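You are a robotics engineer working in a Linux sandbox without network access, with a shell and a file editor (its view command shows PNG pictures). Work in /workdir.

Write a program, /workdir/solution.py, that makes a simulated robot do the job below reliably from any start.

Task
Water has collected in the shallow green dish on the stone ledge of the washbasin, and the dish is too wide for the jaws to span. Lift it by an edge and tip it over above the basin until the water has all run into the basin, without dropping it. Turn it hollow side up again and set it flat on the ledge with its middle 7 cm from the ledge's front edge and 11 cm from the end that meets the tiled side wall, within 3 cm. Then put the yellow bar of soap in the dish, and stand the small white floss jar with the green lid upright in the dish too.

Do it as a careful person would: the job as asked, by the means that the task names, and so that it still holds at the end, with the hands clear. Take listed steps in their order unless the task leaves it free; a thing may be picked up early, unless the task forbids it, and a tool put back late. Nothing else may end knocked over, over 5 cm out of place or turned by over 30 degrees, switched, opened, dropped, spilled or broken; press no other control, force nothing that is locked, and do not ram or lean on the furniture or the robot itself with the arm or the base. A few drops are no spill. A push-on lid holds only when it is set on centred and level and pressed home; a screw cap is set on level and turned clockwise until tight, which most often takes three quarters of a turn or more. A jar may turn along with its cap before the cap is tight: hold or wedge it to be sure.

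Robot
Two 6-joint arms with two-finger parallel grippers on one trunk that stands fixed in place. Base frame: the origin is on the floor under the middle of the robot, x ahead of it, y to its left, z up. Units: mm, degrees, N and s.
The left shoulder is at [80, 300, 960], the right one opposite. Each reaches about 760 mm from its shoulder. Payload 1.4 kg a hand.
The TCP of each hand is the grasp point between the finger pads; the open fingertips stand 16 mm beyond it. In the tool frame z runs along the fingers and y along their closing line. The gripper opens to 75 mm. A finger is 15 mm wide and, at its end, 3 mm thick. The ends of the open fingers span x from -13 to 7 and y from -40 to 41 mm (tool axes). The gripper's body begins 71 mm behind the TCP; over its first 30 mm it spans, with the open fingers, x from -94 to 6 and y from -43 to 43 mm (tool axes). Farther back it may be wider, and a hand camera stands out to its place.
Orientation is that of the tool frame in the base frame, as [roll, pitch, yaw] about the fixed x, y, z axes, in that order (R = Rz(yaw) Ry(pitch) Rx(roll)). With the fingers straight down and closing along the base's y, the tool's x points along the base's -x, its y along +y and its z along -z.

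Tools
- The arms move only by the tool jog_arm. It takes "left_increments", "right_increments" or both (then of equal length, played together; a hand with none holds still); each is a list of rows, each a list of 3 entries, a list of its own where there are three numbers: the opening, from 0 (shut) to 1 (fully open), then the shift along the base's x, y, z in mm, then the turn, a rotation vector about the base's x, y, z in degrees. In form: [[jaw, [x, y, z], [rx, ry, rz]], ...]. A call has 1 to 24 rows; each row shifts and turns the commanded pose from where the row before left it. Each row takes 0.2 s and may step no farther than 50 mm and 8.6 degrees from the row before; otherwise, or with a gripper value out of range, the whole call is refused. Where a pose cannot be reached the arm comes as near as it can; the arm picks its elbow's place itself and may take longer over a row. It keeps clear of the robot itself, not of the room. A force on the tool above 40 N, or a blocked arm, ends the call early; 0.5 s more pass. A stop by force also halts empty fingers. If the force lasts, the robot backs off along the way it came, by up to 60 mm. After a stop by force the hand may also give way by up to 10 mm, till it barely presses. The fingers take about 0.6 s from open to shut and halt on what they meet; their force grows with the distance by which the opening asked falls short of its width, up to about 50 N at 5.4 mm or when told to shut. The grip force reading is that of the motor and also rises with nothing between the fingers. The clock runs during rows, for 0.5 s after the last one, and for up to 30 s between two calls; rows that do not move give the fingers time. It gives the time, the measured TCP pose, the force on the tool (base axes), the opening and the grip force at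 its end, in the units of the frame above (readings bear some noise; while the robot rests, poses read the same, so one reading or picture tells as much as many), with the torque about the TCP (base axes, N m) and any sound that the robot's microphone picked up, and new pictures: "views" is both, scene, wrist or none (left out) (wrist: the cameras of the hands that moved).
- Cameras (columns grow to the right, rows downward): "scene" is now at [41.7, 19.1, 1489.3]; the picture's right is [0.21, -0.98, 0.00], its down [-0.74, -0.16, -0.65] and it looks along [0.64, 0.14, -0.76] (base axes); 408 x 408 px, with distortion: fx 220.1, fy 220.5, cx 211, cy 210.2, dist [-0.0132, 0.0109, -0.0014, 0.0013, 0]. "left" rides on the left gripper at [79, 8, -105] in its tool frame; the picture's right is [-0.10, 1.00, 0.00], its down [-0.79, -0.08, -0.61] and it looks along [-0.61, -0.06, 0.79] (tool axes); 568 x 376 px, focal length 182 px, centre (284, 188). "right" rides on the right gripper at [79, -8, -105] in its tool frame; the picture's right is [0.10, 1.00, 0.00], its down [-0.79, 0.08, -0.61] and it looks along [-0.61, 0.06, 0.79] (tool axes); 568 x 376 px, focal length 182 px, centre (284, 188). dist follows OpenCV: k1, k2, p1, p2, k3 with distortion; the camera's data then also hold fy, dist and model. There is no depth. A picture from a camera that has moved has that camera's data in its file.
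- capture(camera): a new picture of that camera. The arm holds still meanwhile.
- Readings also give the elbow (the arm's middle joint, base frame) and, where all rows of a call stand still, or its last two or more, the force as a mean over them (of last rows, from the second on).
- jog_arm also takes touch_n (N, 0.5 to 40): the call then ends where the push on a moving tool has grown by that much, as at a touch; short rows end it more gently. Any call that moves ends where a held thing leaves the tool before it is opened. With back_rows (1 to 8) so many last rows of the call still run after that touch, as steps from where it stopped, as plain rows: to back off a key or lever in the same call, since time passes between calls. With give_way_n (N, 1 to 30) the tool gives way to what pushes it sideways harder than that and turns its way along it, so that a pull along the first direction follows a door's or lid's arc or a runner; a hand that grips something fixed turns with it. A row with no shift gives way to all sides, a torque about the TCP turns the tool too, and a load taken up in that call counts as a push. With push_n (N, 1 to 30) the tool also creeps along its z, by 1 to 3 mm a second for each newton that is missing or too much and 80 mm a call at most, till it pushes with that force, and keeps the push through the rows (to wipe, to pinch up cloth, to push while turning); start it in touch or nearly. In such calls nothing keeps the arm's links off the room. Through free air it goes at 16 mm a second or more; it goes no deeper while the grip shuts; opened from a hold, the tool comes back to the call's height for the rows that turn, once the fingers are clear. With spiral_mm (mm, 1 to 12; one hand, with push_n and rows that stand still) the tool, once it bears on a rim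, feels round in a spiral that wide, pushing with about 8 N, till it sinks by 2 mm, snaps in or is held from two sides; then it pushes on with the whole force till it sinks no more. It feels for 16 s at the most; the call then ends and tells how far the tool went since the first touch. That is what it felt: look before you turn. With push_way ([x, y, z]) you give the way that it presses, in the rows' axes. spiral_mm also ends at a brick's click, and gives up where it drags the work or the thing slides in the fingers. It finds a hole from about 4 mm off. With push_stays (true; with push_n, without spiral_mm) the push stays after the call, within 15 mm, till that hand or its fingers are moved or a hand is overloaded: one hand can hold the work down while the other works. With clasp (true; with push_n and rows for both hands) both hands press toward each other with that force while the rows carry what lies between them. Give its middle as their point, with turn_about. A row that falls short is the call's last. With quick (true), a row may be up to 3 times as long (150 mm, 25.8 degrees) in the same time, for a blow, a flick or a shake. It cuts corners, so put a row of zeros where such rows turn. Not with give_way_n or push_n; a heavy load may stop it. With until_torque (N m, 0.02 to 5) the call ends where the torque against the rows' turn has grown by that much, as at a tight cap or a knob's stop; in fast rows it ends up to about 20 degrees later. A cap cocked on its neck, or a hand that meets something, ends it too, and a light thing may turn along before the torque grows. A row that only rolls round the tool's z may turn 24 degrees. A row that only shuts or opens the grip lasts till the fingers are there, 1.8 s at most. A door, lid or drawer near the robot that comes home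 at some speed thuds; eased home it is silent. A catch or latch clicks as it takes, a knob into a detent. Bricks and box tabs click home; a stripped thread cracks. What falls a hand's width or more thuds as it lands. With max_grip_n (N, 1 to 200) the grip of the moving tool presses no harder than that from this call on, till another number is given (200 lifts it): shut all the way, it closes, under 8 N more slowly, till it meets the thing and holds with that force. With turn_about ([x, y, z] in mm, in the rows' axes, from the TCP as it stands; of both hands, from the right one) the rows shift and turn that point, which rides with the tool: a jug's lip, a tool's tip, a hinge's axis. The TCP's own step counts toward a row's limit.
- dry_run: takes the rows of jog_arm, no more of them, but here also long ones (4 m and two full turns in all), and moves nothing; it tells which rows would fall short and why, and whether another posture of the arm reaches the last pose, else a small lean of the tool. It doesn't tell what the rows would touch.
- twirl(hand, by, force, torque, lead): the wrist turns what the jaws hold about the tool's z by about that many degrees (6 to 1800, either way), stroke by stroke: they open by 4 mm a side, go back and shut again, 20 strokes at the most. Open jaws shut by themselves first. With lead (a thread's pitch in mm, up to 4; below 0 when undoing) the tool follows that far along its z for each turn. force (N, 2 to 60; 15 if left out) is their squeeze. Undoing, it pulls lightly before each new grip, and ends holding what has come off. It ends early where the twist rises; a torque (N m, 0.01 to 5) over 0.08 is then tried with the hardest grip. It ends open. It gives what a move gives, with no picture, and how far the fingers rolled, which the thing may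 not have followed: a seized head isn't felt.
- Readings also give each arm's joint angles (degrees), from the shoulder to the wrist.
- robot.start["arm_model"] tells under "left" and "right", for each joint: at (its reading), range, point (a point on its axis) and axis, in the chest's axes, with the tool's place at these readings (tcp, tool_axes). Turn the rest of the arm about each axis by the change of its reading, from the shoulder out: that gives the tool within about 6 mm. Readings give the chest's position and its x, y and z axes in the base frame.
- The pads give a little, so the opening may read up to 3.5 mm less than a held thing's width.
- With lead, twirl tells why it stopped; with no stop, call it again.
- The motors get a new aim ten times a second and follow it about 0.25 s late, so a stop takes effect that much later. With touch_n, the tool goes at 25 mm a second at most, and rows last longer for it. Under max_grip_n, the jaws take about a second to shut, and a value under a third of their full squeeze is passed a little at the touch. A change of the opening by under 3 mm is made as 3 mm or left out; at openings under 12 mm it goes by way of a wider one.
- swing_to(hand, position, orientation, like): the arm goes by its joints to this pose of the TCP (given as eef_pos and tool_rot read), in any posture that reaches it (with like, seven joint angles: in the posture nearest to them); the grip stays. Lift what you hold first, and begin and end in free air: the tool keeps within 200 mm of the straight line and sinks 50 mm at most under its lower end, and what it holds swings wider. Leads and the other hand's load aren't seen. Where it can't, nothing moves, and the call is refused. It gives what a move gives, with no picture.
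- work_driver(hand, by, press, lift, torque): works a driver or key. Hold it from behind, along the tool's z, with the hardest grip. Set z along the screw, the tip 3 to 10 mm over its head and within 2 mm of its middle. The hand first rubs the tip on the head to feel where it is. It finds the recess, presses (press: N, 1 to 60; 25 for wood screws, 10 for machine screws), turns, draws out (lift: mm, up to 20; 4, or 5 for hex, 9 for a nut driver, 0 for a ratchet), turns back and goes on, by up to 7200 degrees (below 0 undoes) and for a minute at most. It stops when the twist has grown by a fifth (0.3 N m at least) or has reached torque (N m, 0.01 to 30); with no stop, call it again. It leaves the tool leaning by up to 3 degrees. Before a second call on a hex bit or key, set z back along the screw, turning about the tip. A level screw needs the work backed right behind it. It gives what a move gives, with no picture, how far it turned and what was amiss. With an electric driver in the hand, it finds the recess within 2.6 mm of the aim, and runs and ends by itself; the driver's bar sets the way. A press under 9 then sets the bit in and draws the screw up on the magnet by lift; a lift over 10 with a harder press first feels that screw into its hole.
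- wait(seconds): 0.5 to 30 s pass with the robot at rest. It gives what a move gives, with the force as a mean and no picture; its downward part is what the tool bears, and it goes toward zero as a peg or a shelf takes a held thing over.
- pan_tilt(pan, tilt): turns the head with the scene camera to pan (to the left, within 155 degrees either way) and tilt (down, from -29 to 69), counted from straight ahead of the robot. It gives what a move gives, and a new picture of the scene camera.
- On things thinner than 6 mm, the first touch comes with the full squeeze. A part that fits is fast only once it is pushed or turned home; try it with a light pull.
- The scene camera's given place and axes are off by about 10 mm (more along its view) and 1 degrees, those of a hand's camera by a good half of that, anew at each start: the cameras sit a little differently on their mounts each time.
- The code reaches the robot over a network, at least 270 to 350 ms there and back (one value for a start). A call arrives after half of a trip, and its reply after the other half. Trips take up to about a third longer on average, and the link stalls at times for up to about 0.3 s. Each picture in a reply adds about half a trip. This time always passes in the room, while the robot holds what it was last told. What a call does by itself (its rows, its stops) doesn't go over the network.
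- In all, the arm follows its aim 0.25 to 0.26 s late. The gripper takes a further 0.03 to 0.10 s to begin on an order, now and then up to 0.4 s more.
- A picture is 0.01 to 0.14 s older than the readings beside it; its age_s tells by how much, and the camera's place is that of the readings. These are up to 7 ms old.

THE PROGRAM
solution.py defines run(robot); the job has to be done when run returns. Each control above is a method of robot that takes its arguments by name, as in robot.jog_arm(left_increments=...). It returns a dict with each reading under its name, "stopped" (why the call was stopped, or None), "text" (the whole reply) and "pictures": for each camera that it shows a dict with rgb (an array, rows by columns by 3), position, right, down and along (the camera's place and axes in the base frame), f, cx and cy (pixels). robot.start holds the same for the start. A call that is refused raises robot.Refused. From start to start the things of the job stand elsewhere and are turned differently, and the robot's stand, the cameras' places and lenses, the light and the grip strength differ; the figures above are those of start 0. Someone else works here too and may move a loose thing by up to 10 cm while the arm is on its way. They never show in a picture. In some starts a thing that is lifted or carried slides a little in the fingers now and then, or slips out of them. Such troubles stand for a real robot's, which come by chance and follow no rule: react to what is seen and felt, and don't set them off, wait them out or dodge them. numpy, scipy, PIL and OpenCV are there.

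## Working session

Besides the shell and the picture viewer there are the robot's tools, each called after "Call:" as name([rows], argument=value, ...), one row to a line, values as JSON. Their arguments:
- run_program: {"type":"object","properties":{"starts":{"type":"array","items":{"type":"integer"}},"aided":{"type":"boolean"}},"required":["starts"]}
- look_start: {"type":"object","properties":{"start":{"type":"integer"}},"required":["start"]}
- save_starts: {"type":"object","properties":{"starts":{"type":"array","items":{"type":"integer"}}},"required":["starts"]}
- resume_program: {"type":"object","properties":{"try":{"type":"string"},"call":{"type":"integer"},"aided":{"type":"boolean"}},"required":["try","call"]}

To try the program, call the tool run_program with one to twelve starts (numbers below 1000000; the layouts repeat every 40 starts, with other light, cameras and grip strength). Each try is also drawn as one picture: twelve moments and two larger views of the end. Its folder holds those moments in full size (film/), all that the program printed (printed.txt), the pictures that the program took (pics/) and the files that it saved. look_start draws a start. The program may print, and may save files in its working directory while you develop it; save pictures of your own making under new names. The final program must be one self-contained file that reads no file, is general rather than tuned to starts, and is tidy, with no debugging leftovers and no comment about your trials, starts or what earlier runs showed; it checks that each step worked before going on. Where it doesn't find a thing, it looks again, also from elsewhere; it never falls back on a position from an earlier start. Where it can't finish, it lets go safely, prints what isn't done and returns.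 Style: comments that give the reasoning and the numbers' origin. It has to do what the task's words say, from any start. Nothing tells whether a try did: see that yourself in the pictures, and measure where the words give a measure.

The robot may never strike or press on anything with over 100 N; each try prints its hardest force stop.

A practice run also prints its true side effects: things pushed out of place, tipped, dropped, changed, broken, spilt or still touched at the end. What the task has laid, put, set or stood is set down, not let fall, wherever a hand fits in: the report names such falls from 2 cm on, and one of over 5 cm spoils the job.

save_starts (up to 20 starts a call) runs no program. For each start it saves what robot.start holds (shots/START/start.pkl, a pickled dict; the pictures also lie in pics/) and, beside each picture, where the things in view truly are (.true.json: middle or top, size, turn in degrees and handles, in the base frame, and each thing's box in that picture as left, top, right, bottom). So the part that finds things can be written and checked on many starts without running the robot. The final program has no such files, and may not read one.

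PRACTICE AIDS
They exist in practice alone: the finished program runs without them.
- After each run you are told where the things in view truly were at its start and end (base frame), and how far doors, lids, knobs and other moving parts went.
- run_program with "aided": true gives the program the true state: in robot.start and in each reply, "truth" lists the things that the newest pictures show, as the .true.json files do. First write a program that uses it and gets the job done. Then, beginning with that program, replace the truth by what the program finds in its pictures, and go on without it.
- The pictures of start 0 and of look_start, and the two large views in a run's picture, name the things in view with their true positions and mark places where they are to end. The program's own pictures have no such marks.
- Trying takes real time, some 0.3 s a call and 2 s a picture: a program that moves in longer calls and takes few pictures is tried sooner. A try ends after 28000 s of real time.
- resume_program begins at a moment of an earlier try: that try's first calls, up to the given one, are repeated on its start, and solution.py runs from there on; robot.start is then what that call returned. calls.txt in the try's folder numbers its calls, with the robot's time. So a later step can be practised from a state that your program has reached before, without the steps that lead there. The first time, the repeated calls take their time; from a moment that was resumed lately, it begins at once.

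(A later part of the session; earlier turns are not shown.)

```bash
cd /workdir; sed -n 270,296p dev/p6_job.py; cat dev/p9_dev.py; cat dev/p3_kin.py dev/p4_room.py; cat tools/n.sh tools/t_sp.py tools/t_mv.py
```

```text
            if arm.pose.p[2] > (now @ grip).p[2] + 7:
                raise Setback(f"the hand met something on its way down to the {name}")
            # From this low the rim can hide the soap; then the fingers' width has to tell.
            if name not in self.look() and name == "dish":
                raise Setback("the dish is no longer where it was")
            if np.linalg.norm(self.things[name].p - now.p) < 10:
                return grip
            arm.rise(42)
        raise Setback(f"the {name} doesn't stay put")

    def take(self, name):
        """Shuts the fingers on a thing; they pull it square and to their middle."""
        arm = self.arm
        arm.grip(0, max_grip_n=45)
        note("grip", arm.width)
        if not self.fingers_hold(name):
            raise Setback(f"the fingers closed to {arm.width:.0f} mm on the {name}")
        tool, thing = arm.pose, self.things[name]
        inside = [other for other in self.things if name == "dish" and self.over_dish(other, self.things[other].p)]
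        self.riders = {other: thing.inverse() @ self.things.pop(other) for other in inside}
        square = squared(tool).R
        offset = square.T @ (tool.p - thing.p) if name == "jar" else thing.inverse()(tool.p)
        offset[1] = 78.5 if name == "dish" else 0
        self.held, self.taken_from = name, self.things.pop(name)
        self.in_hand = self.as_taken = tool.inverse() @ Pose(tool.p - square @ offset, square)
        arm.load = sum(WEIGHT[part] for part in [name, *inside] + ["water"] * (not self.emptied))
        arm.load_at = self.in_hand.p


import pickle, traceback
np.set_printoptions(precision=1, suppress=True, linewidth=200)
NOTES = []
REC = []
def _fmt(a):
    if isinstance(a, (float, np.floating)): return f"{a:.2f}"
    if isinstance(a, dict): return "{" + ", ".join(f"{k}: {_fmt(v)}" for k, v in a.items()) + "}"
    if isinstance(a, (list, tuple)): return "(" + " ".join(_fmt(v) for v in a) + ")"
    return str(a)
def note(*a): NOTES.append(f"[{len(REC) - 1}] " + " ".join(_fmt(v) for v in a))
def snap(robot): robot.capture(camera="scene")
class Recorder:
    def __init__(s, robot):
        s.r, s.start, s.Refused = robot, robot.start, robot.Refused
        REC.append(("start", None, robot.start))
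    def __getattr__(s, n):
        def call(**k):
            r = getattr(s.r, n)(**k); REC.append((n, k, r))
            if r.get("stopped"): note("STOPPED", r["stopped"])
            return r
        return call
DRAW = []
_sight = sight
def sight(view, name, guess, doubt, blob=None):
    r = _sight(view, name, guess, doubt, blob)
    if r: DRAW.append((len(REC) - 1, name, hull_sides(view.project(r.pose(SHAPE[name])))[0], r.support, blob is None,
                       (view.pose.p, view.pose.R), (guess.p, guess.R), doubt, (r.pose.p, r.pose.R)))
    return r
_run = run
def run(robot):
    try: _run(Recorder(robot))
    except Exception:
        NOTES.append(traceback.format_exc()); print(traceback.format_exc()[-500:])
    finally:
        open("notes.txt", "w").write("\n".join(NOTES) + "\n"); pickle.dump(REC, open("log.pkl", "wb")); pickle.dump(DRAW, open("draw.pkl", "wb"))
class Linkage:
    """The right arm's geometry, taken from the robot's own arm model.

    Joints: swing, shoulder, elbow, wrist pitch, wrist yaw, roll. The middle three
    turn in one vertical plane, which makes the inverse a closed formula.
    """

    USED = [0, 1, 3, 4, 5, 6]  # the readings list a seventh joint that this arm lacks

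    def __init__(self, start):
        model = start["arm_model"]["right"]
        chest = Pose(start["chest position"], np.array(start["chest axes"]).T)
        self.at = np.array(model["at"])[self.USED]
        self.range = np.array(model["range"])[self.USED]
        self.points = chest(np.array(model["point"])[self.USED])
        self.axes = unit(np.array(model["axis"])[self.USED] @ chest.R.T)
        self.tool = chest @ Pose(model["tcp"], Rotation.from_matrix(np.array(model["tool_axes"]).T).as_matrix())
        hub, shoulder, elbow, wrist, yaw, roll = self.points
        self.upper, self.fore = np.linalg.norm(elbow - shoulder), np.linalg.norm(wrist - elbow)
        self.offset = np.linalg.norm((shoulder - hub)[:2])
        cross = roll + self.axes[5] * ((yaw - roll) @ self.axes[5])  # where the last two axes meet
        self.cross, self.link = self.tool.inverse()(cross), np.linalg.norm(cross - wrist)
        self.zero = 0
        self.zero = self.at - self.solve(self.tool)[0]

    def solve(self, pose):
        """Joint angles for a tool pose, and the stretch (mm) that the arm has left there."""
        hub, cross, z = self.points[0], pose(self.cross), pose.R[:, 2]
        out = unit((cross - hub) * [1, 1, 0])
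        side = np.cross(Z, out)
        link = unit(z - side * (z @ side))
        shoulder = np.r_[hub[:2], self.points[1, 2]] + self.offset * out
        wrist = cross - self.link * link
        span = np.linalg.norm(wrist - shoulder)
        a, b = self.upper, self.fore
        chord = np.arctan2((wrist - shoulder) @ out, (wrist - shoulder)[2])
        upper = chord - np.arccos(np.clip((a * a + span ** 2 - b * b) / (2 * a * span), -1, 1))
        fore = chord + np.arccos(np.clip((b * b + span ** 2 - a * a) / (2 * b * span), -1, 1))
        pitch = np.arctan2(link @ out, link[2]) % (2 * np.pi)
        under = np.cross(side, link)
        angles = np.degrees([np.arctan2(out[1], out[0]), upper, fore - upper, pitch - fore, -np.arcsin(z @ side),
                             np.arctan2(-pose.R[:, 1] @ under, pose.R[:, 0] @ under)])
        return angles + self.zero, a + b - span

    def frames(self, angles):
        """How each link has moved from where the arm model has it."""
        turns = [turn(axis * change) for axis, change in zip(self.axes, angles - self.at)]
        return list(itertools.accumulate((Pose(p - R @ p, R) for p, R in zip(self.points, turns)), Pose.__matmul__))

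    def forward(self, angles):
        return self.frames(angles)[-1] @ self.tool

    def jacobian(self, angles, point):
        """Shift (mm) of a point that rides with the tool, and turn (degrees), per degree of each joint."""
        joints = [(frame.R @ axis, frame(p)) for frame, axis, p in zip(self.frames(angles), self.axes, self.points)]
        return np.array([np.r_[np.radians(np.cross(axis, point - p)), axis] for axis, p in joints]).T
def pointing(point, tilt, heading):
    """Tool pose: fingers leaning forward from straight down by `tilt`, closing along a level line."""
    return Pose(point, turn(Z * heading) @ turn(Y * (180 - tilt)))


def tip_at(point, tilt, heading):
    """As `pointing`, but the point's height is that of the fingertips' lowest corner."""
    pose = pointing(point, tilt, heading)
    return pose.moved(-Z * (pose.R @ [6, 0, 15.3])[2])


class Solid:
    """A box with rounded edges, for clearance checks."""

    def __init__(self, low, high, pose=Pose(), radius=0):
        self.local = (pose @ Pose(np.add(low, high) / 2)).inverse()
        self.core, self.radius = np.subtract(high, low) / 2 - radius, radius

    def distance(self, points):
        out = np.abs(self.local(points)) - self.core
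        return np.linalg.norm(np.maximum(out, 0), axis=1) + np.minimum(out.max(1), 0) - self.radius


FITTINGS = [
    Solid([0, 0, 631], [400, BASIN_SIDE, LEDGE]),                        # ledge
    Solid([-43, -400, 0], [400, 0, 2000]),                               # side wall
    Solid([BASIN_FRONT, BASIN_SIDE, 659], [400, BOWL[0, 1], RIM]),       # the basin's four sides and floor
    Solid([BASIN_FRONT, BASIN_SIDE, 659], [BOWL[0, 0], 765, RIM]),
    Solid([BASIN_FRONT, BOWL[1, 1], 659], [400, 900, RIM + 15]),
    Solid([BOWL[1, 0], BASIN_SIDE, 659], [400, 765, RIM + 20]),
    Solid([BASIN_FRONT, BASIN_SIDE, 659], [400, 765, BOWL_FLOOR]),
    Solid([180, 495, 835], [400, 550, 915]),                             # tap and its lever
    Solid([288, 0, LEDGE], [400, BASIN_SIDE, 915])]                      # toiletries along the back


def solids_of(name, pose):
    if name == "soap":
        return [Solid([-40, -26, 0], [40, 26, 26], pose, 11)]
    if name == "jar":
        return [Solid([-16.5, -16.5, 0], [16.5, 16.5, 36], pose, 6)]
    return [Solid(low, high, pose) for low, high in (
        ([-55, -80, 0], [55, 80, 3]), ([-55, -80, 0], [-52, 80, 25]), ([52, -80, 0], [55, 80, 25]),
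        ([-55, -80, 0], [55, -77, 25]), ([-55, 77, 0], [55, 80, 25]))]


def hand_balls(opening, mount):
    """The hand as balls (x, y, z, radius) in the tool frame, from its description and its outline in pictures."""
    z = np.r_[15:-26:-5, -35, -45, -55, -70]
    far, thick = np.interp(-z, [-15, 34, 70], [-7, -47, -60]), np.interp(-z, [-15, 12, 52], [2.5, 7.3, 24])
    fingers = [[6 + (far[k] - 6) * share, side * (opening / 2 + thick[k] * back), z[k], 0]
               for k in range(len(z)) for share in (0, 0.5, 1) for side in (-1, 1) for back in (0, 1)]
    body = list(itertools.product((-94, -44, 6), np.linspace(-44, 44, 5), (-71, -86, -101), [0]))
    camera = mount.p + [9, 0, -12]
    return np.array(fingers + body + [[*camera, 15], [*(camera - 25 * X), 14], [*(camera - 50 * X), 14],
                                      [-44, 0, -130, 45], [-44, 0, -166, 45]])


def clearance(balls, pose, solids):
    points = pose(balls[:, :3])
    return min((solid.distance(points) - balls[:, 3]).min() for solid in solids)
grep -v '^\[[0-9]*\] \(dish\|soap\|jar\) ' /workdir/runs/$1*/notes.txt | sed 's/bend \[[^]]*\] //' | cut -c1-${2:-170}
from lib import *
for run in sorted(glob.glob(f'/workdir/runs/{sys.argv[1]}*')):
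    log=pickle.load(open(run+'/log.pkl','rb')); L=Linkage(log[0][2]); cmd=read(log[0][2]); q=L.solve(cmd)[0]
    ph={}; phase='free'; w=75
    for i,(n,k,r) in enumerate(log):
        for j,s,ww in (k or {}).get('right_increments',[]):
            cmd=cmd.moved(s,ww); q1,sp,_=L.solve(cmd); d=np.abs(q1-q)[1:3].max(); q=q1
            a=ph.setdefault(phase,[999,0,0,0]); 
            if sp<a[0]: a[0]=sp; a[1]=i
            if d>a[2]: a[2]=d; a[3]=i
        if 'right_gripper_width' in r:
            w=r['right_gripper_width']; phase='free' if r['right_grip_force']<20 or w<1 else 'dish' if w<10 else 'jar' if w<40 else 'soap'
    print(run[-11:],{p:f'{a[0]:.0f}@{a[1]} dq{a[2]:.0f}@{a[3]}' for p,a in ph.items()})
print(L.zero,L.upper,L.fore,L.link,L.cross,L.points[1])
from lib import *
import re
print(LAY[0].keys())
for run in sorted(glob.glob(f'/workdir/runs/{sys.argv[1]}*')):
    s=int(run.split('start')[1]); lay=LAY[s%40]; txt=open(run+'/notes.txt').read().split('\n')
    first={}; out={}; holds=[]; gripped=0
    for l in txt:
        if ' look ' in l:
            for n,p,y in re.findall(r'(dish|soap|jar): \(\[([^\]]*)\] (\S+)',l.split('{')[1]):
                out.setdefault(n,[]).append((int(l[1:l.index(']')]),np.array(p.split(),float)))
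        if ' hold ' in l:
            m=re.search(r'hold (\w+) \[([^\]]*)\] \[([^\]]*)\] (\S+)',l); p=np.array(m[2].split(),float); r=np.array(m[3].split(),float)
            if np.linalg.norm(p)>4.5 or np.linalg.norm(r)>5: holds.append(f"{l[:l.index(']')+1]}{m[1]}{p}{r}{m[4]}")
    jumps=[f'{n}@{b[0]}{(b[1]-a[1]).round()}' for n,v in out.items() for a,b in zip(v,v[1:]) if np.linalg.norm(b[1]-a[1])>14 and (abs(b[1][2]-a[1][2])<30) and (n!='dish' or np.linalg.norm(b[1][:2]-[73,110])>12)]
    print(s,{n:(v[1 if len(v)>1 else 0][1][:2]-lay['things'][n].p[:2]).round() if 'things' in lay else v[0][1].round() for n,v in out.items()},jumps,*holds)
```

Call:
run_program(starts=[46,49,61,51])

```text
start 46: the program ran to its end; ended at 209 s after 105 calls; force stops 0; side effects: none; picture: runs/016_start46/film.png
truly, at the start (base frame, mm): laundry tablet dish middle [673.0, -68.0, 760.0], turned 90.0 degrees; wash basin middle [713.0, 293.0, 615.0], turned 0.0 degrees; vanity ledge top [750.0, -90.0, 748.0], turned 0.0 degrees; laundry soap bar middle [601.0, 74.0, 813.0], turned -6.0 degrees; floss jar middle [488.0, 126.0, 818.0], turned -90.0 degrees; basin tap lever middle [826.0, 293.0, 898.0], turned to -0.0 degrees (shut 0.0, open 28.0); toothbrush middle [802.0, 415.0, 809.0], turned 92.0 degrees
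truly, at the end (base frame, mm): laundry tablet dish middle [634.0, -121.0, 760.0], turned 90.0 degrees; wash basin middle [713.0, 293.0, 615.0], turned 0.0 degrees; vanity ledge top [750.0, -90.0, 748.0], turned 0.0 degrees; laundry soap bar middle [637.0, -95.0, 765.0], turned -6.0 degrees; floss jar middle [637.0, -159.0, 770.0], turned -113.0 degrees
truly, parts that move: basin tap lever turns from 0 (shut) to 28 (open) degrees: -0 at the start, -0 to -0 on the way, -0 at the end; hand wash pump slides from 0 (shut) to 13 (open) mm: -0 at the start, -0 to -0 on the way, -0 at the end
Done.

start 49: the program ran to its end; ended at 218 s after 109 calls; force stops 0; side effects: none; picture: runs/016_start49/film.png
truly, at the start (base frame, mm): laundry tablet dish middle [607.0, -177.0, 760.0], turned 90.0 degrees; wash basin middle [713.0, 243.0, 615.0], turned 0.0 degrees; vanity ledge top [750.0, -140.0, 748.0], turned 0.0 degrees; laundry soap bar middle [721.0, 29.0, 813.0], turned -11.0 degrees; floss jar middle [542.0, 36.0, 818.0], turned -36.0 degrees; toothbrush middle [802.0, 365.0, 809.0], turned 92.0 degrees; basin tap lever middle [826.0, 243.0, 898.0], turned to -0.0 degrees (shut 0.0, open 28.0); toothbrush middle [822.0, 385.0, 809.0], turned 86.0 degrees; teal hand towel middle [698.0, 603.0, 766.0], its own corners [[543.0, 515.0, 747.0], [558.0, 515.0, 762.0], [561.0, 489.0, 754.0], [543.0, 521.0, 781.0]], 28% lying open
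truly, at the end (base frame, mm): laundry tablet dish middle [634.0, -169.0, 760.0], turned 91.0 degrees; wash basin middle [713.0, 243.0, 615.0], turned 0.0 degrees; vanity ledge top [750.0, -140.0, 748.0], turned 0.0 degrees; laundry soap bar middle [641.0, -140.0, 765.0], turned -2.0 degrees; floss jar middle [635.0, -205.0, 770.0], turned -50.0 degrees
truly, parts that move: basin tap lever turns from 0 (shut) to 28 (open) degrees: -0 at the start, -0 to -0 on the way, -0 at the end; hand wash pump slides from 0 (shut) to 13 (open) mm: -0 at the start, -0 to -0 on the way, -0 at the end
Done.

start 61: the program ran to its end; ended at 185 s after 93 calls; force stops 0; side effects: none; picture: runs/016_start61/film.png
truly, at the start (base frame, mm): laundry tablet dish middle [621.0, -85.0, 760.0], turned 90.0 degrees; wash basin middle [713.0, 293.0, 615.0], turned 0.0 degrees; vanity ledge top [750.0, -90.0, 748.0], turned 0.0 degrees; laundry soap bar middle [613.0, 77.0, 813.0], turned 166.0 degrees; floss jar middle [478.0, 169.0, 818.0], turned -159.0 degrees; basin tap lever middle [826.0, 293.0, 898.0], turned to -0.0 degrees (shut 0.0, open 28.0); toothbrush middle [802.0, 415.0, 809.0], turned 92.0 degrees
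truly, at the end (base frame, mm): laundry tablet dish middle [635.0, -119.0, 760.0], turned 89.0 degrees; wash basin middle [713.0, 293.0, 615.0], turned 0.0 degrees; vanity ledge top [750.0, -90.0, 748.0], turned 0.0 degrees; laundry soap bar middle [638.0, -91.0, 765.0], turned 178.0 degrees; floss jar middle [478.0, 169.0, 818.0], turned -159.0 degrees
truly, parts that move: basin tap lever turns from 0 (shut) to 28 (open) degrees: -0 at the start, -0 to -0 on the way, -0 at the end; hand wash pump slides from 0 (shut) to 13 (open) mm: -0 at the start, -0 to -0 on the way, -0 at the end
standing the jar in the dish: a pose is out of reach
standing the jar in the dish: a pose is out of reach
standing the jar in the dish: a pose is out of reach
standing the jar in the dish: a pose is out of reach
standing the jar in the dish: a pose is out of reach
standing the jar in the dish: a pose is out of reach
Not done: standing the jar in the dish.

start 51: the program ran to its end; ended at 127 s after 69 calls; force stops 0; side effects: none; picture: runs/016_start51/film.png
truly, at the start (base frame, mm): laundry tablet dish middle [770.0, -139.0, 760.0], turned 90.0 degrees; wash basin middle [763.0, 243.0, 615.0], turned 0.0 degrees; vanity ledge top [800.0, -140.0, 748.0], turned 0.0 degrees; laundry soap bar middle [680.0, 25.0, 813.0], turned 0.0 degrees; floss jar middle [526.0, 22.0, 818.0], turned -75.0 degrees
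truly, at the end (base frame, mm): laundry tablet dish middle [769.0, -139.0, 760.0], turned 90.0 degrees; wash basin middle [763.0, 243.0, 615.0], turned 0.0 degrees; vanity ledge top [800.0, -140.0, 748.0], turned 0.0 degrees; laundry soap bar middle [680.0, 25.0, 813.0], turned 0.0 degrees; floss jar middle [526.0, 22.0, 818.0], turned -75.0 degrees
truly, parts that move: hand wash pump slides from 0 (shut) to 13 (open) mm: -0 at the start, -0 to -0 on the way, -0 at the end; basin tap lever turns from 0 (shut) to 28 (open) degrees: -0 at the start, -0 to -0 on the way, -0 at the end
pouring the water out: the dish is no longer where it was
pouring the water out: the dish is no longer where it was
pouring the water out: the dish is no longer where it was
pouring the water out: the dish is no longer where it was
pouring the water out: the dish is no longer where it was
pouring the water out: the dish is no longer where it was
Not done: pouring the water out; setting the dish in its place; putting the soap in the dish; standing the jar in the dish.
```

```bash
cd /workdir/tools; sh n.sh 016_start51 200 | head -40; echo; grep -n '' ../runs/016_start51/notes.txt | sed -n 28,48p | cut -c1-200; echo; sh n.sh 016_start61 | tail -32 | head -20
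```

```text
[2] went [0.9 0.8 1.1] [-0.  -0.5 -0.1]
[4] went [-0.8 -0.5  0.1] [-0.1  0.3 -0.1]
[6] went [0.3 0.4 3. ] [ 0.  -0.1  0.2]
[7] mount [ 9.1 -2.1 -2.5] 0.12 ([29. -3.] [30. 10.] [31. -5.])
[7] room [3. 9. 0.] 0.72
[7] look [-120.9  152.2  923. ] {dish: ([160.3 137.9 749. ] 0.32 0.69), soap: ([ 74.9 304.9 798.4] -0.00 1.00), jar: ([-78.7 303.2 795.8] 0.00 1.00)}
[7] room [ 2. -5.  0.] 0.68
[7] look [-121.8  155.   923. ] {dish: ([160.2 135.8 750.2] -0.36 1.00), soap: ([ 73.3 302.3 800.4] -0.94 0.57), jar: ([-80.7 302.2 798.8] 0.03 1.00)}
[7] travel None 15 88.11
[8] went [ 1.6 -1.1  0.7] [-0.  -0.6 -0.2]
[9] room [-1. -6.  0.] 0.51
[9] look [-28.4 151.4 903.8] {dish: ([160.3 140.2 748.5] -0.29 1.00), soap: ([ 71.5 306.3 800. ] -0.50 1.00), jar: ([-84.  303.4 800.3] 0.05 0.99)}
[9] STEP pouring the water out
[9] choose dish None
[9] choose dish (-1.61 [-29.2 -10.   24.5] 56.00 -0.00 17.68)
[9] travel None 15 38.60
[10] went [-0.3  0.5  1.8] [-0.  -0.2 -0.2]
[11] look [128.2 130.7 815.7] {dish: ([160.  142.6 749.7] -0.31 0.56)}
[13] off [-0.4 -0.3 -1.2] [0.  0.2 0.2]
[14] look [130.4 132.2 773.4] {}
[14] SETBACK pouring the water out the dish is no longer where it was
[17] went [-1.4 -1.  -4.6] [-0.6  0.3 -0.1]
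[17] travel None 15 34.54
[18] went [ 1.   0.  -0.2] [ 0.2 -0.2 -0.2]
[19] room [-1.  1.  0.] 0.52
[19] look [-28.2 149.7 904.1] {dish: ([160.1 143.2 748.1] -0.17 0.99), soap: ([ 71.  309.5 799.7] -0.21 0.99), jar: ([-84.8 305.7 800.3] 0.04 0.98)}
[19] STEP pouring the water out
[19] choose dish None
[19] choose dish (-1.76 [-29.2 -10.   24.5] 56.00 -0.00 17.15)
[19] travel None 15 38.68
[20] went [2.3 0.  5.2] [-0.1 -0.7 -0. ]
[21] look [130.2 133.4 818.1] {dish: ([159.6 141.7 747.6] 0.10 0.53)}
[23] off [0.  0.1 1.2] [-0.2 -0.1  0.3]
[24] look [130.6 131.5 773.7] {}
[24] SETBACK pouring the water out the dish is no longer where it was
[27] went [-0.2  1.1 -3.5] [-0.5 -0.1 -0. ]
[27] travel None 15 38.07
[28] went [ 0.4 -0.8  4.7] [ 0.1 -0.4  0.1]
[29] room [-1.  0.  0.] 0.51
[29] look [-28.5 149.4 911. ] {dish: ([160.1 143.  748.2] -0.17 0.99), soap: ([ 71.2 309.4 799.3] 0.13 0.97), jar: ([-84.6 305.6 800.2] 0.04 0.98)}

28:[11] soap None
29:[11] jar None
30:[11] look [128.2 130.7 815.7] bend [   0.9   -0.5    0.9    2.     0.3    3.   599.  -273. ] {dish: ([160.  142.6 749.7] -0.31 0.56)}
31:[13] off [-0.4 -0.3 -1.2] [0.  0.2 0.2]
32:[14] dish None
33:[14] soap None
34:[14] jar None
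35:[14] look [130.4 132.2 773.4] bend [   0.8   -0.5    0.9    2.     0.3    2.9  599.3 -273.6] {}
36:[14] SETBACK pouring the water out the dish is no longer where it was
37:[17] went [-1.4 -1.  -4.6] [-0.6  0.3 -0.1]
38:[17] travel None 15 34.54
39:[18] went [ 1.   0.  -0.2] [ 0.2 -0.2 -0.2]
40:[19] dish (748.00 [159.6 143.6 749.2] -0.16 0.99 [1.  0.4 0.7 0.  0.  0.5])
41:[19] soap (800.00 [ 70.5 309.8 800.8] -0.20 0.99 [1.1 1.  0.8 0.  0.  0.8])
42:[19] jar (800.00 [-85.3 306.  801.5] 0.05 0.98 [0.3 0.7 0.5 0.  0.  0. ])
43:[19] room [-1.  1.  0.] 0.52
44:[19] look [-28.2 149.7 904.1] bend [   0.7   -0.4    0.8    1.8    0.3    2.9  599.4 -273.4] {dish: ([160.1 143.2 748.1] -0.17 0.99), soap: ([ 71.  309.5 799.7] -0.21 0.99), jar: ([-84.8 305.7 800.
45:[19] STEP pouring the water out
46:[19] choose dish None
47:[19] choose dish (-1.76 [-29.2 -10.   24.5] 56.00 -0.00 17.15)
48:[19] travel None 15 38.68

[74] room [ 1. -1.  0.] 0.48
[74] look [-29.7 150.3 903. ] {dish: ([ 77.1 111.4 748. ] -0.76 0.88), soap: ([ 79.4 138.4 752.3] -2.08 0.91)}
[74] STEP standing the jar in the dish
[74] travel None 15 81.47
[74] SETBACK standing the jar in the dish a pose is out of reach
[77] went [ 0.4 -0.3 -0.2] [ 0.1 -0.1 -0.1]
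[77] travel None 15 88.11
[78] went [-0.2  1.  -0.3] [ 0.1  0.3 -0.2]
[79] room [0. 1. 0.] 0.47
[79] look [-30.2 150.9 904.7] {dish: ([ 76.6 111.  748. ] -0.76 0.89), soap: ([ 78.2 137.9 752.4] -1.71 0.96)}
[79] STEP standing the jar in the dish
[79] travel None 15 81.88
[79] SETBACK standing the jar in the dish a pose is out of reach
[82] went [ 0.7  0.1 -0.6] [ 0.2  0.1 -0. ]
[82] travel None 15 88.11
[83] went [ 0.7  0.  -3.3] [-0.1  0.2 -0.3]
[84] room [ 0. -2.  0.] 0.46
[84] look [-29.4 150.5 901.8] {dish: ([ 77.1 111.9 747.9] -0.70 0.91), soap: ([ 79.8 138.9 751.7] -1.60 0.90)}
[84] STEP standing the jar in the dish
[84] travel None 15 81.21
```

```bash
cd /workdir/tools; python mont.py 016_start51 right 2 1.4 9 11 14 24; cat ../dev/p2_see.py
```

```text
def rounded_box(half_x, half_y, corner, rings):
    """Points on a box with round corners; rings are (height, inset) pairs."""
    points = []
    for (z, inset), quarter in itertools.product(rings, range(4)):
        a = np.radians(quarter * 90 + np.linspace(0, 90, 7))
        middle = np.array([half_x - corner, half_y - corner]) * np.sign([np.cos(a[3]), np.sin(a[3])])
        points.append(np.c_[middle + (corner - inset) * np.c_[np.cos(a), np.sin(a)], np.full(7, z)])
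    return np.vstack(points)


# The coloured part of each thing in its own frame (origin in the middle of its foot).
SHAPE = {
    "dish": rounded_box(55, 80, 13, [(2, 1.7), (4, 0), (23.5, 0), (24.5, 1)]),
    "soap": rounded_box(39.8, 26, 11, [(0, 11), (1.5, 5.5), (5.5, 1.5), (11, 0),
                                       (15, 0), (20.5, 1.5), (24.5, 5.5), (26, 11)]),
    "jar": rounded_box(16.3, 16.3, 16.3, [(24.4, 0), (35, 0), (36, 1)]),
}
EDGE_BIAS = 0.35  # px by which blur puts a coloured outline inside the true one
# Hue range (degrees), least saturation and least brightness, after white balance.
COLOUR = {"dish": (143, 186, 0.42, 0.04), "soap": (38, 66, 0.62, 0.13), "jar": (100, 143, 0.40, 0.07)}
# Mixes of red, green and blue that fall off sharply at each thing's outline.
CONTRAST = {"dish": (-1, 0.35, 0), "soap": (0.3, 0.3, -1), "jar": (-0.7, 0.7, -0.3)}


class View:
    """One picture as from a pinhole camera, with that camera's pose."""

    def __init__(self, picture):
        self.f = float(picture["f"])
        self.centre = np.array([picture["cx"], picture["cy"]]) - 0.5
        rgb = np.asarray(picture["rgb"])
        if "dist" in picture:
            lens = np.array([[self.f, 0, self.centre[0]], [0, picture.get("fy", self.f), self.centre[1]], [0, 0, 1]])
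            ideal = np.array([[self.f, 0, self.centre[0]], [0, self.f, self.centre[1]], [0, 0, 1]])
            maps = cv2.initUndistortRectifyMap(lens, np.array(picture["dist"], float), None, ideal,
                                               rgb.shape[1::-1], cv2.CV_32FC1)
            rgb = cv2.remap(rgb, *maps, cv2.INTER_CUBIC, borderMode=cv2.BORDER_REPLICATE)
        self.rgb = cv2.GaussianBlur(rgb.astype(np.float32), (0, 0), 0.6)
        self.grey = self.rgb.mean(2)
        # The basin is white, so the bright, pale, unclipped pixels tell the colour cast.
        top = self.rgb.max(2)
        pale = (top < 250) & (self.rgb.min(2) > 0.72 * top)
        if pale.sum() > 500:
            white = np.median(self.rgb[pale & (top >= np.percentile(top[pale], 85))], axis=0)
            self.rgb *= white.mean() / white
        self.hsv = cv2.cvtColor(self.rgb / 255, cv2.COLOR_RGB2HSV)
        axes = np.array([picture["right"], picture["down"], picture["along"]], float).T
        self.pose = Pose(picture["position"], Rotation.from_matrix(axes).as_matrix())
        self.hidden = np.zeros(self.grey.shape, np.uint8)

    def project(self, points, pose=None):
        pose = pose or self.pose
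        local = (points - pose.p) @ pose.R
        return local[..., :2] / np.maximum(local[..., 2:], 5) * self.f + self.centre

    def rays(self, pixels):
        flat = (np.atleast_2d(pixels) - self.centre) / self.f
        return unit(np.c_[flat, np.ones(len(flat))]) @ self.pose.R.T

    def on_level(self, pixels, z):
        rays = self.rays(pixels)
        return self.pose.p + rays * ((z - self.pose.p[2]) / np.minimum(rays[:, 2:], -0.02))

    def clear_at(self, pixels):
        """Which pixels lie inside the picture and off the robot's own hand."""
        return sample(1 - self.hidden.astype(np.float32), pixels, "constant") > 0.99

    def mask(self, name):
        low, high, saturation, brightness = COLOUR[name]
        h, s, v = cv2.split(self.hsv)
        return ((h > low) & (h < high) & (s > saturation) & (v > brightness)).astype(np.uint8)


def sample(image, pixels, outside="nearest"):
    return map_coordinates(image, [pixels[..., 1], pixels[..., 0]], order=1, mode=outside)


def steepest_rise(image, pixels, normals, reach):
    """Along each normal, where the image rises most steeply (sub-pixel), and by how much."""
    steps = np.arange(-reach - 1.5, reach + 1.51, 0.5)
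    profile = sample(image, pixels[:, None] + normals[:, None] * steps[:, None])
    rise, steps = profile[:, 4:] - profile[:, :-4], steps[2:-2]
    k = np.argmax(rise * np.exp(-0.5 * (steps / reach) ** 2), axis=1).clip(1, len(steps) - 2)
    a, b, c = (rise[np.arange(len(k)), k + d] for d in (-1, 0, 1))
    offset = steps[k] + 0.5 * np.clip((a - c) / np.minimum(2 * (a - 2 * b + c), -1e-6), -1, 1)
    return pixels + normals * offset[:, None], b


def hull_sides(pixels):
    """Corners and outward normals of the convex hull of picture points."""
    corners = pixels[cv2.convexHull(pixels.astype(np.float32), returnPoints=False)[:, 0]]
    along = unit(np.roll(corners, -1, axis=0) - corners)
    return corners, np.c_[along[:, 1], -along[:, 0]]


def beyond_hull(points, pixels):
    """Signed distance (px) by which each point lies outside the hull of the pixels."""
    corners, normals = hull_sides(pixels)
    return (points @ normals.T - (corners * normals).sum(1)).max(1)


def outline(view, name, blob):
    """Sub-pixel points of a coloured blob's true outline.

    All three things are convex, so dents in the blob, and stretches along the
    hand or the picture's border, belong to something in front and are left out.
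    """
    contours = cv2.findContours(blob, cv2.RETR_EXTERNAL, cv2.CHAIN_APPROX_NONE)[0]
    points = np.vstack(contours)[:, 0].astype(float)
    corners, normals = hull_sides(points)
    outside = points @ normals.T - (corners * normals).sum(1)
    normals = normals[outside.argmax(1)]
    keep = (outside.max(1) > -2) & view.clear_at(points + 3 * normals) & view.clear_at(points)
    step = max(1, keep.sum() // 120)
    points, normals = points[keep][::step], normals[keep][::step]
    if len(points) < 6:
        return np.zeros((0, 2))
    points, rise = steepest_rise(-view.rgb @ CONTRAST[name], points + 0.5 * normals, normals, 2)
    return points[rise > 0.3 * np.median(rise)]


def trace(view, name, pose, reach=2.5):
    """Outline points found along a thing's expected outline, and the share of its visible part that they cover."""
    corners, normals = hull_sides(view.project(pose(SHAPE[name])))
    sides = np.roll(corners, -1, axis=0) - corners
    run = np.r_[0, np.cumsum(np.linalg.norm(sides, axis=1))]
    at = np.linspace(0, run[-1], int(np.clip(run[-1] / 1.5, 16, 160)), endpoint=False)
    k = np.searchsorted(run, at, side="right") - 1
    points, normals = corners[k] + unit(sides[k]) * (at - run[k])[:, None], normals[k]
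    points, rise = steepest_rise(-view.rgb @ CONTRAST[name], points, normals, reach)
    own = sample(cv2.dilate(view.mask(name), np.ones((3, 3))).astype(np.float32), points - 2 * normals) > 0.5
    clear = view.clear_at(points + 3 * normals) & view.clear_at(points)
    keep = own & (rise > 4) & clear
    return (points + EDGE_BIAS * normals)[keep], keep.mean() / max(clear.mean(), 0.6)


def straight_lines(view):
    """Ends of the straight edges in a picture, and their lengths (px)."""
    detector = cv2.createLineSegmentDetector(cv2.LSD_REFINE_STD, 1.0, 0.6, 1.2)
    found = detector.detect(cv2.GaussianBlur(view.grey, (0, 0), 0.55).astype(np.uint8))[0]
    ends = np.zeros((0, 2, 2)) if found is None else found.reshape(-1, 2, 2).astype(float)
    lengths = np.linalg.norm(ends[:, 0] - ends[:, 1], axis=1)
    # The loose things have straight edges too, but needn't lie square.
    loose = cv2.dilate(view.mask("dish") | view.mask("soap"), np.ones((7, 7), np.uint8))
    keep = (lengths > 14) & view.clear_at(ends.mean(1)) & (sample(loose, ends.mean(1)) == 0)
    return ends[keep], lengths[keep]


def square_up(view, doubt):
    """The turn that makes the picture's lines run along the room's three axes.

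    Tiles, mirror, shelf and basin are all square to the room, so their edges give
    a camera's true attitude. Returns the rotation vector and its information matrix.
    """
    ends, lengths = straight_lines(view)
    a, b = view.rays(ends[:, 0]), view.rays(ends[:, 1])
    planes, middles = unit(np.cross(a, b)), unit(a + b)
    noise = np.hypot(0.25, 86 / lengths ** 1.5)  # degrees; a short line's direction is less sure
    rows = np.arange(len(ends))

    def misfit(vector):
        R = turn(vector)
        n, spread = planes @ R.T, np.sqrt(1.000001 - (middles @ R.T) ** 2)
        axis = np.argmin(np.abs(n / spread), axis=1)
        spread = spread[rows, axis]
        return np.degrees(n[rows, axis] / spread), np.cross(n, np.eye(3)[axis]) / spread[:, None], spread > 0.3

    results = []
    # Several first guesses, because stray lines make shallow false minima.
    for vector in np.vstack([np.zeros(3), 0.7 * doubt * np.eye(3), -0.7 * doubt * np.eye(3)]):
        for width in np.geomspace(max(doubt, 0.6), 0.4, 10):
            error, slope, useful = misfit(vector)
            weight = useful / noise ** 2 / (1 + error ** 2 / (width ** 2 + (14 / lengths) ** 2)) ** 2
            information = slope.T @ (slope * weight[:, None])
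            vector = vector - np.linalg.solve(information + np.eye(3) / doubt ** 2,
                                              slope.T @ (weight * error) + vector / doubt ** 2)
        error, _, useful = misfit(vector)
        support = (useful * lengths * np.exp(-0.5 * (error / (0.2 + noise)) ** 2)).sum()
        results.append((support, vector, information))
    return max(results, key=lambda r: r[0])[1:]


# Outline of the open fingers as the hand camera sees it (tool frame), each from the
# far edge of the pad, over the tip and down the back to the finger's root.
FINGERS = np.array([
    [[-37.4, -39.1, -22.2], [-6.8, -37.9, 14.1], [4.2, -38.1, 15.0], [6.1, -40.2, 15.4],
     [6.4, -44.9, -12.5], [6.5, -60.8, -51.0], [4.2, -62.5, -69.9], [-34.2, -63.1, -69.7]],
    [[-46.7, 39.2, -33.7], [-7.0, 37.4, 14.2], [4.2, 37.7, 15.1], [5.9, 39.9, 15.3],
     [6.3, 44.6, -12.6], [6.3, 62.3, -53.7], [6.5, 62.5, -62.4], [-37.3, 61.9, -62.8]]])
JAW_SPAN = 75.0
# The right hand camera's nominal place on the tool.
MOUNT = Pose([79.1, -7.8, -105.3], Rotation.from_matrix(
    [[0.0976, -0.787, -0.6092], [0.9952, 0.0771, 0.0598], [0, -0.6122, 0.7907]]).as_matrix())


def fingers_at(opening):
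    return FINGERS + np.array([-1, 1])[:, None, None] * Y * (opening - JAW_SPAN) / 2


def find_mount(views):
    """Where the hand camera truly sits, from the open fingers' outline.

    The fingers stay put and dark while the background changes, so the brightest
    value of each pixel over a few pictures shows them cleanly. Returns the mount
    and the median misfit (px).
    """
    view, grey = views[0], np.max([v.grey for v in views], axis=0)
    sides = [(f, k, t) for f in (0, 1) for k, n in enumerate((14, 2, 1, 4, 12, 5, 8)) for t in (np.arange(n) + .5) / n]
    finger, k, t = (np.array(column) for column in zip(*sides))
    along = FINGERS[finger, k + 1] - FINGERS[finger, k]
    points = FINGERS[finger, k] + along * t[:, None]
    tangent = unit(view.project(points + 0.01 * along, MOUNT) - view.project(points, MOUNT))
    normals = np.c_[tangent[:, 1], -tangent[:, 0]] * (2 * finger[:, None] - 1)
    shifts = np.array(list(itertools.product(np.arange(-18, 19, 2.0), repeat=3)))
    pixels = view.project(points - shifts[:, None], MOUNT)
    soft = cv2.GaussianBlur(np.log(np.clip(grey, 45, 150)), (0, 0), 1.5)
    score = (sample(soft, pixels + 3 * normals) - sample(soft, pixels - 3 * normals)).sum(1)
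    x = np.r_[shifts[score.argmax()], 0, 0, 0]
    for reach in (5, 3, 2, 2):
        edge, rise = steepest_rise(grey, view.project(points, MOUNT.moved(x[:3], x[3:])), normals, reach)

        def misfit(x):
            return ((view.project(points, MOUNT.moved(x[:3], x[3:])) - edge) * normals).sum(1)[rise > 12]
        x = least_squares(lambda x: np.r_[misfit(x) / 0.4, x[:3] / 5, x[3:] / 0.3], x, loss="soft_l1").x
    return MOUNT.moved(x[:3], x[3:]), float(np.median(np.abs(misfit(x))))


def hide_hand(view, mount, opening):
    """Marks the pixels that the fingers and the gripper's body cover."""
    body = np.array(list(itertools.product((-94, 6), (-44, 44), (-60, -125))), float)
    for points in (*fingers_at(opening), body):
        pixels = view.project(points, mount)
        corners = cv2.convexHull(np.round(pixels).astype(np.int32)) if points is body else np.round(pixels)
        cv2.fillPoly(view.hidden, [corners.astype(np.int32)], 1)
    view.hidden = cv2.dilate(view.hidden, np.ones((5, 5), np.uint8))
```

View /workdir/view/a.png

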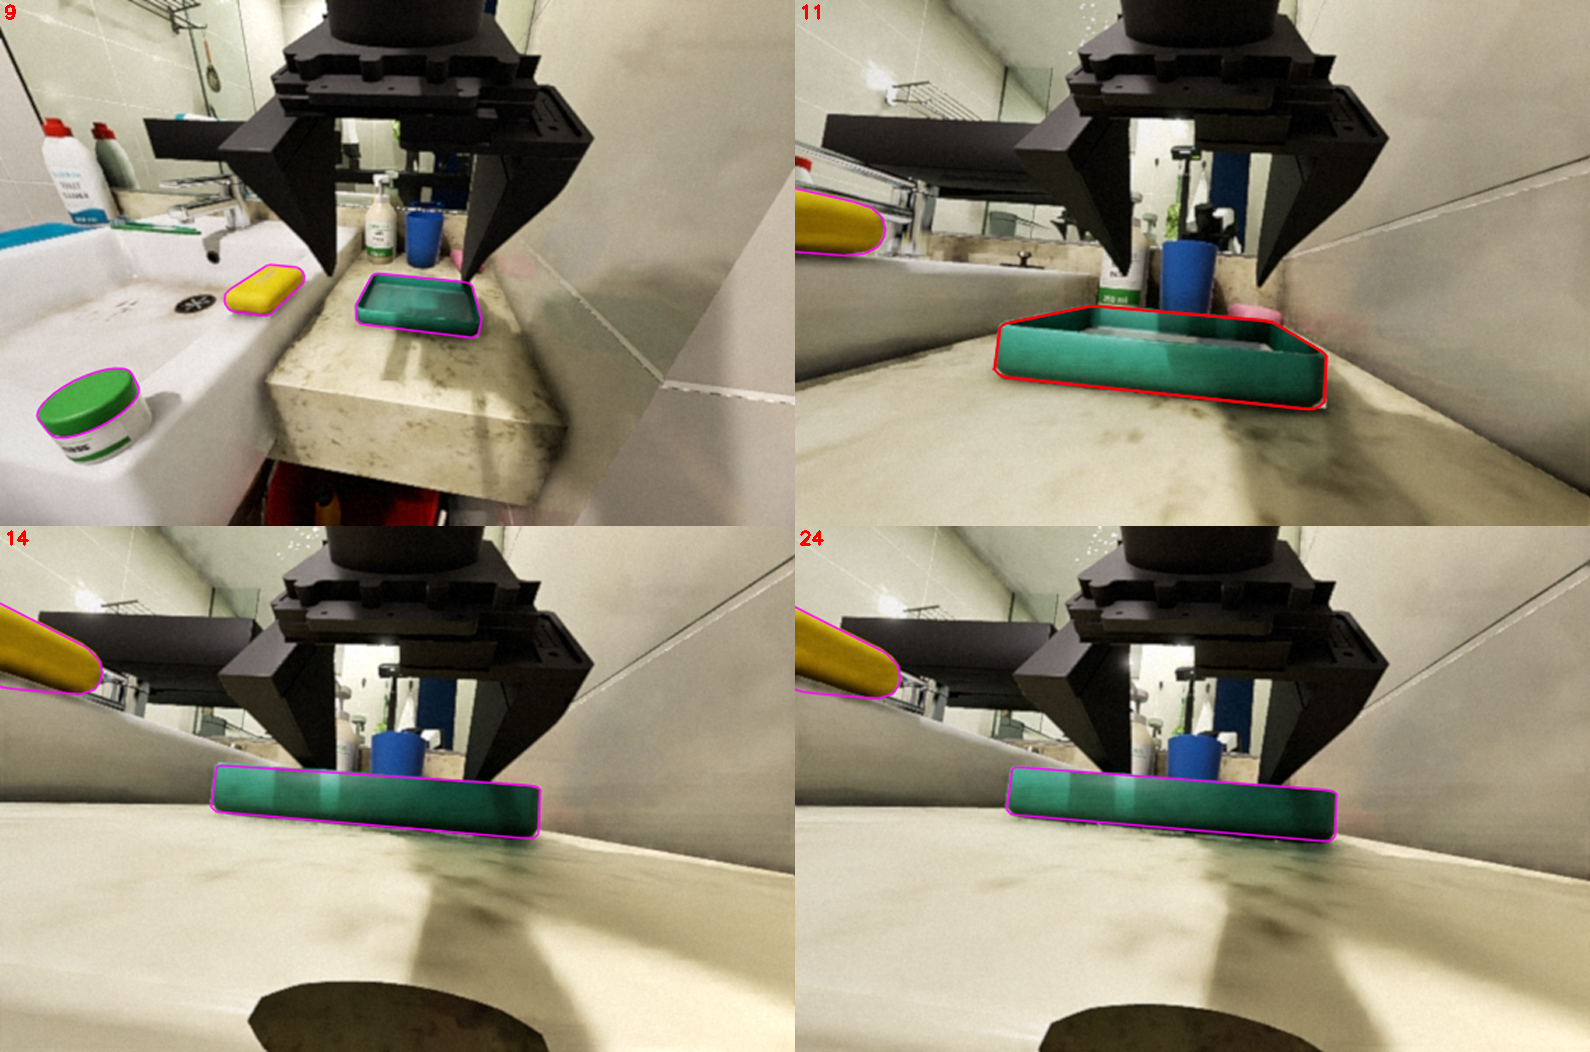

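```bash
cd /workdir; cat dev/p2b_find.py; cat tools/lib.py tools/mont.py
```

```text
# The room's frame has its origin on the floor under the corner where the ledge's front
# edge meets the side wall, and the base's axes. The fittings were measured in pictures.
LEDGE, RIM, BOWL_FLOOR = 748.0, 800.0, 695.0    # heights
BASIN_SIDE, BASIN_FRONT = 282.0, -101.0         # y of its right side, x of its front
BOWL = np.array([[-64.0, 325.0], [232.0, 720.0]])
ROOM_EDGES = np.array([
    [[0, 10, LEDGE], [0, 270, LEDGE]], [[0, 10, 631], [0, 270, 631]],               # ledge's front
    [[0, 0, 640], [0, 0, 740]], [[0, BASIN_SIDE, 665], [0, BASIN_SIDE, 740]],       # its two ends
    [[5, 0, LEDGE], [270, 0, LEDGE]], [[5, BASIN_SIDE, LEDGE], [270, BASIN_SIDE, LEDGE]],
    [[BASIN_FRONT, 295, 659], [BASIN_FRONT, 560, 659]],                             # basin's underside
    [[-95, BASIN_SIDE, 659], [-5, BASIN_SIDE, 659]],
    [[-43, 0, 520], [-43, 0, 860]]], float) + [3, 0, 0]   # corner of the side wall


def find_room(view, reach):
    """By how much the room lies off its assumed place, and how sharply its edges show there (0 to 1)."""
    points = ROOM_EDGES[:, :1] + np.diff(ROOM_EDGES, axis=1) * np.linspace(0, 1, 24)[:, None]
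    along = np.broadcast_to(unit(np.diff(ROOM_EDGES, axis=1)), points.shape).reshape(-1, 3)
    points = points.reshape(-1, 3)
    shade = np.log(cv2.GaussianBlur(view.rgb, (0, 0), 0.8) + 30)
    # Brightness shows the outer edges, yellowness those between the stone and its neighbours.
    layers = (shade.mean(2), 2 * (shade[..., 0] - shade[..., 2]))
    slopes = [np.gradient(layer * 1.0)[::-1] for layer in layers]
    best = np.zeros(3)
    for span, step in ((reach, 4), (4, 1)):
        grid = np.arange(-span, span + 0.1, step)
        shifts = best + np.array(list(itertools.product(grid, grid, [0])))
        pixels = view.project(points + shifts[:, None])
        tangent = unit(view.project(points + along + shifts[:, None]) - pixels)
        across = lengthwise = 0
        for slope in slopes:
            gx, gy = (sample(g, pixels) for g in slope)
            across = np.hypot(across, gx * tangent[..., 1] - gy * tangent[..., 0])
            lengthwise = np.hypot(lengthwise, gx * tangent[..., 0] + gy * tangent[..., 1])
        score = (view.clear_at(pixels) * np.tanh((across - lengthwise) / 0.06)).mean(1)
        best = shifts[score.argmax()]
    return best, float(score.max())


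@dataclasses.dataclass
class Sighting:
    pose: Pose
    doubt: np.ndarray   # standard deviations along and about the thing's own axes
    support: float      # share of the expected outline that showed, less that of its colour found outside it


def silhouette(view, points, grow=0):
    image = np.zeros(view.grey.shape, np.uint8)
    cv2.fillConvexPoly(image, cv2.convexHull(np.round(view.project(points)).clip(-9999, 9999).astype(np.int32)), 1)
    return cv2.dilate(image, np.ones((2 * grow + 1,) * 2, np.uint8))


def patches(view, name):
    """Label image of the patches in a thing's colour, with each label's area and middle."""
    mask = cv2.morphologyEx(view.mask(name) & (1 - view.hidden), cv2.MORPH_CLOSE, np.ones((3, 3), np.uint8))
    _, labels, stats, middles = cv2.connectedComponentsWithStats(mask)
    return labels, np.r_[0, stats[1:, cv2.CC_STAT_AREA]], middles


def softened(errors, width):
    """Errors whose squares grow only slowly beyond `width`, so that outliers don't rule a fit."""
    return np.sign(errors) * width * np.sqrt(np.log1p((errors / width) ** 2))


def sight(view, name, guess, doubt, blob=None):
    """Fits a thing's outline, starting from a guess that is good to `doubt` along and about its own axes.

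    Without a blob, the outline is sought where the guess puts it, and else round the colour found there.
    """
    doubt = np.array(doubt, float)
    free = doubt > 0

    def placed(x):
        step = np.zeros(6)
        step[free] = x * doubt[free]
        return guess @ Pose(step[:3], turn(step[3:]))

    def beyond(x, points):
        return beyond_hull(points, view.project(placed(x)(SHAPE[name])))

    def misfit(x, points, width):
        # Outline points are good to 0.25 px, but neighbours err together, so all of them count as eight.
        return np.r_[softened(beyond(x, points), width) * np.sqrt(8 / len(points)) / 0.25, softened(x, 2.5)]

    def fitted(points):
        x = np.zeros(free.sum())
        for stage, width in enumerate((6, 1.5, 0.8, 0.5)):
            if stage > 1:
                points, share = trace(view, name, placed(x))
            if len(points) < 8:
                return None
            result = least_squares(misfit, x, args=(points, width), max_nfev=15, xtol=1e-3, ftol=1e-3)
            x = result.x
        spread = np.zeros(6)
        spread[free] = doubt[free] * np.sqrt(np.diag(np.linalg.inv(result.jac.T @ result.jac + 0.1 * np.eye(len(x)))))
        return Sighting(placed(x), spread, share * np.mean(np.abs(beyond(x, points)) < 0.8))

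    if view.pose.inverse()(guess.p)[2] < 20:
        return None
    near = None
    if blob is None:
        near = fitted(trace(view, name, guess, 4)[0])
        if near and near.support > 0.8:
            return near
        labels, areas, _ = patches(view, name)
        shared = np.bincount(labels[silhouette(view, guess(SHAPE[name]), 6) > 0], minlength=len(areas))
        blob = (shared > 0.4 * areas) & (areas >= max(8, 0.03 * shared[1:].max(initial=0)))
        blob = blob[labels].astype(np.uint8)
    far = fitted(outline(view, name, blob)) if blob.sum() >= 12 else None
    if far:
        far.support -= 1 - silhouette(view, far.pose(SHAPE[name]), 2)[blob > 0].mean()
    return far if far and (not near or far.support > near.support + 0.05) else near


def levels_at(x, y):
    """Heights on which a thing can rest at this place. Mirror images and the toiletries fall outside all of them."""
    in_bowl = np.all((BOWL[0] + 5 < [x, y]) & ([x, y] < BOWL[1] - 5))
    return ([LEDGE] * bool(-15 < x < 240 and 0 < y < BASIN_SIDE + 5)
            + [RIM] * bool(BASIN_FRONT - 15 < x < 330 and BASIN_SIDE - 15 < y < 780 and not in_bowl)
            + [BOWL_FLOOR] * bool(in_bowl))


def search(view, name, height_doubt):
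    """Looks for a resting thing anywhere on the ledge or the basin; the best sighting, or None."""
    labels, areas, middles = patches(view, name)
    middle = SHAPE[name].mean(0)
    found = []
    for label, level in itertools.product(np.argsort(-areas)[:5], (LEDGE, RIM, BOWL_FLOOR)):
        if areas[label] < 12:
            continue
        # A finger or the water may cut a thing's patch in pieces: those nearby belong to it.
        places = view.on_level(middles, level + middle[2])
        size = np.linalg.norm(SHAPE[name][:, :2], axis=1).max()
        own = (np.linalg.norm(places - places[label], axis=1) < 1.3 * size) & (areas > 0.04 * areas[label])
        own &= np.array([level in levels_at(*place[:2]) for place in np.nan_to_num(places)])
        # At a grazing angle, things at the back can pass for small ones nearby.
        if not own[label] or areas[own].max() > areas[label] or view.rays(middles[label])[0, 2] > -0.2:
            continue
        blob = own[labels].astype(np.uint8)
        place = np.average(places[own], axis=0, weights=areas[own]) - middle
        if not 0.12 < blob.sum() / max(1, silhouette(view, SHAPE[name] + place).sum()) < 2:
            continue
        for yaw in (0,) if name == "jar" else (0, 60, -60):
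            doubt = [50, 50, height_doubt + 12 * (level == BOWL_FLOOR), 0, 0, 0 if name == "jar" else 60]
            seen = sight(view, name, Pose(place, turn(Z * yaw)), doubt, blob)
            if (seen and seen.support > 0.5 and level in levels_at(*seen.pose.p[:2])
                    and abs(seen.pose.p[2] - level) < 3 * doubt[2] + 3):
                found.append((seen.support - 0.02 * ((seen.pose.p[2] - level) / doubt[2]) ** 2, level, seen))
                if seen.support > 0.8:
                    break
    return max(found, key=lambda f: f[0])[1:] if found else None
import sys,pickle,glob,time
exec(''.join(open('/workdir/dev/'+f).read()+'\n' for f in ['p1_base.py','p2_see.py','p2b_find.py','p3_kin.py','p4_room.py']))
np.set_printoptions(precision=1,suppress=True,linewidth=170)
NAMES={'laundry tablet dish':'dish','laundry soap bar':'soap','floss jar':'jar'}
LAY=pickle.load(open('/workdir/tools/lay.pkl','rb'))
def true_things(tr,o):
    return {NAMES[t['name']]:Pose(np.array(t['centre'][:2]+[t['foot_top_z'][0]])-np.r_[o,0],turn(Z*(t['yaw']-(90 if 'dish' in t['name'] else 0)))) for t in tr if t['name'] in NAMES}
def read(r): return Pose(r['right_eef_pos'],Rotation.from_euler('xyz',r['right_tool_rot'],degrees=True).as_matrix())
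import sys,pickle,cv2,numpy as np
# mont.py run cam cols scale idx...
def mont(ims,cols,out='/workdir/view/a.png'):
    H=max(i.shape[0] for i in ims); W=max(i.shape[1] for i in ims)
    ims=[cv2.copyMakeBorder(i,0,H-i.shape[0],0,W-i.shape[1],0) for i in ims]
    while len(ims)%cols: ims.append(np.zeros_like(ims[0]))
    cv2.imwrite(out,np.vstack([np.hstack(ims[i:i+cols]) for i in range(0,len(ims),cols)]))
if __name__=='__main__':
    import glob
    log=pickle.load(open(glob.glob(f'/workdir/runs/{sys.argv[1]}*/log.pkl')[0],'rb')); cam=sys.argv[2]; cols=int(sys.argv[3]); sc=float(sys.argv[4])
    f=glob.glob(f'/workdir/runs/{sys.argv[1]}*/draw.pkl'); draw=pickle.load(open(f[0],'rb')) if f and cam=='right' else []
    idx=[int(i) for i in sys.argv[5:]] or range(len(log)); ims=[]
    for i in idx:
        p=log[i][2].get('pictures',{}).get(cam)
        if p is None: continue
        im=np.ascontiguousarray(p['rgb'][:,:,::-1])
        for d in draw:
            if d[0]==i and d[3]>0.2: cv2.polylines(im,[np.int32(np.clip(d[2],-2000,2000)*8)],True,(255,0,255) if d[4] else (0,0,255),1,cv2.LINE_AA,3)
        if cam!='scene': im=im[::-1,::-1]
        im=cv2.resize(np.ascontiguousarray(im),None,fx=sc,fy=sc,interpolation=cv2.INTER_CUBIC if sc>1 else cv2.INTER_AREA)
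        cv2.putText(im,str(i),(4,18),0,.6,(0,0,255),2); ims.append(im)
    mont(ims,cols)
```

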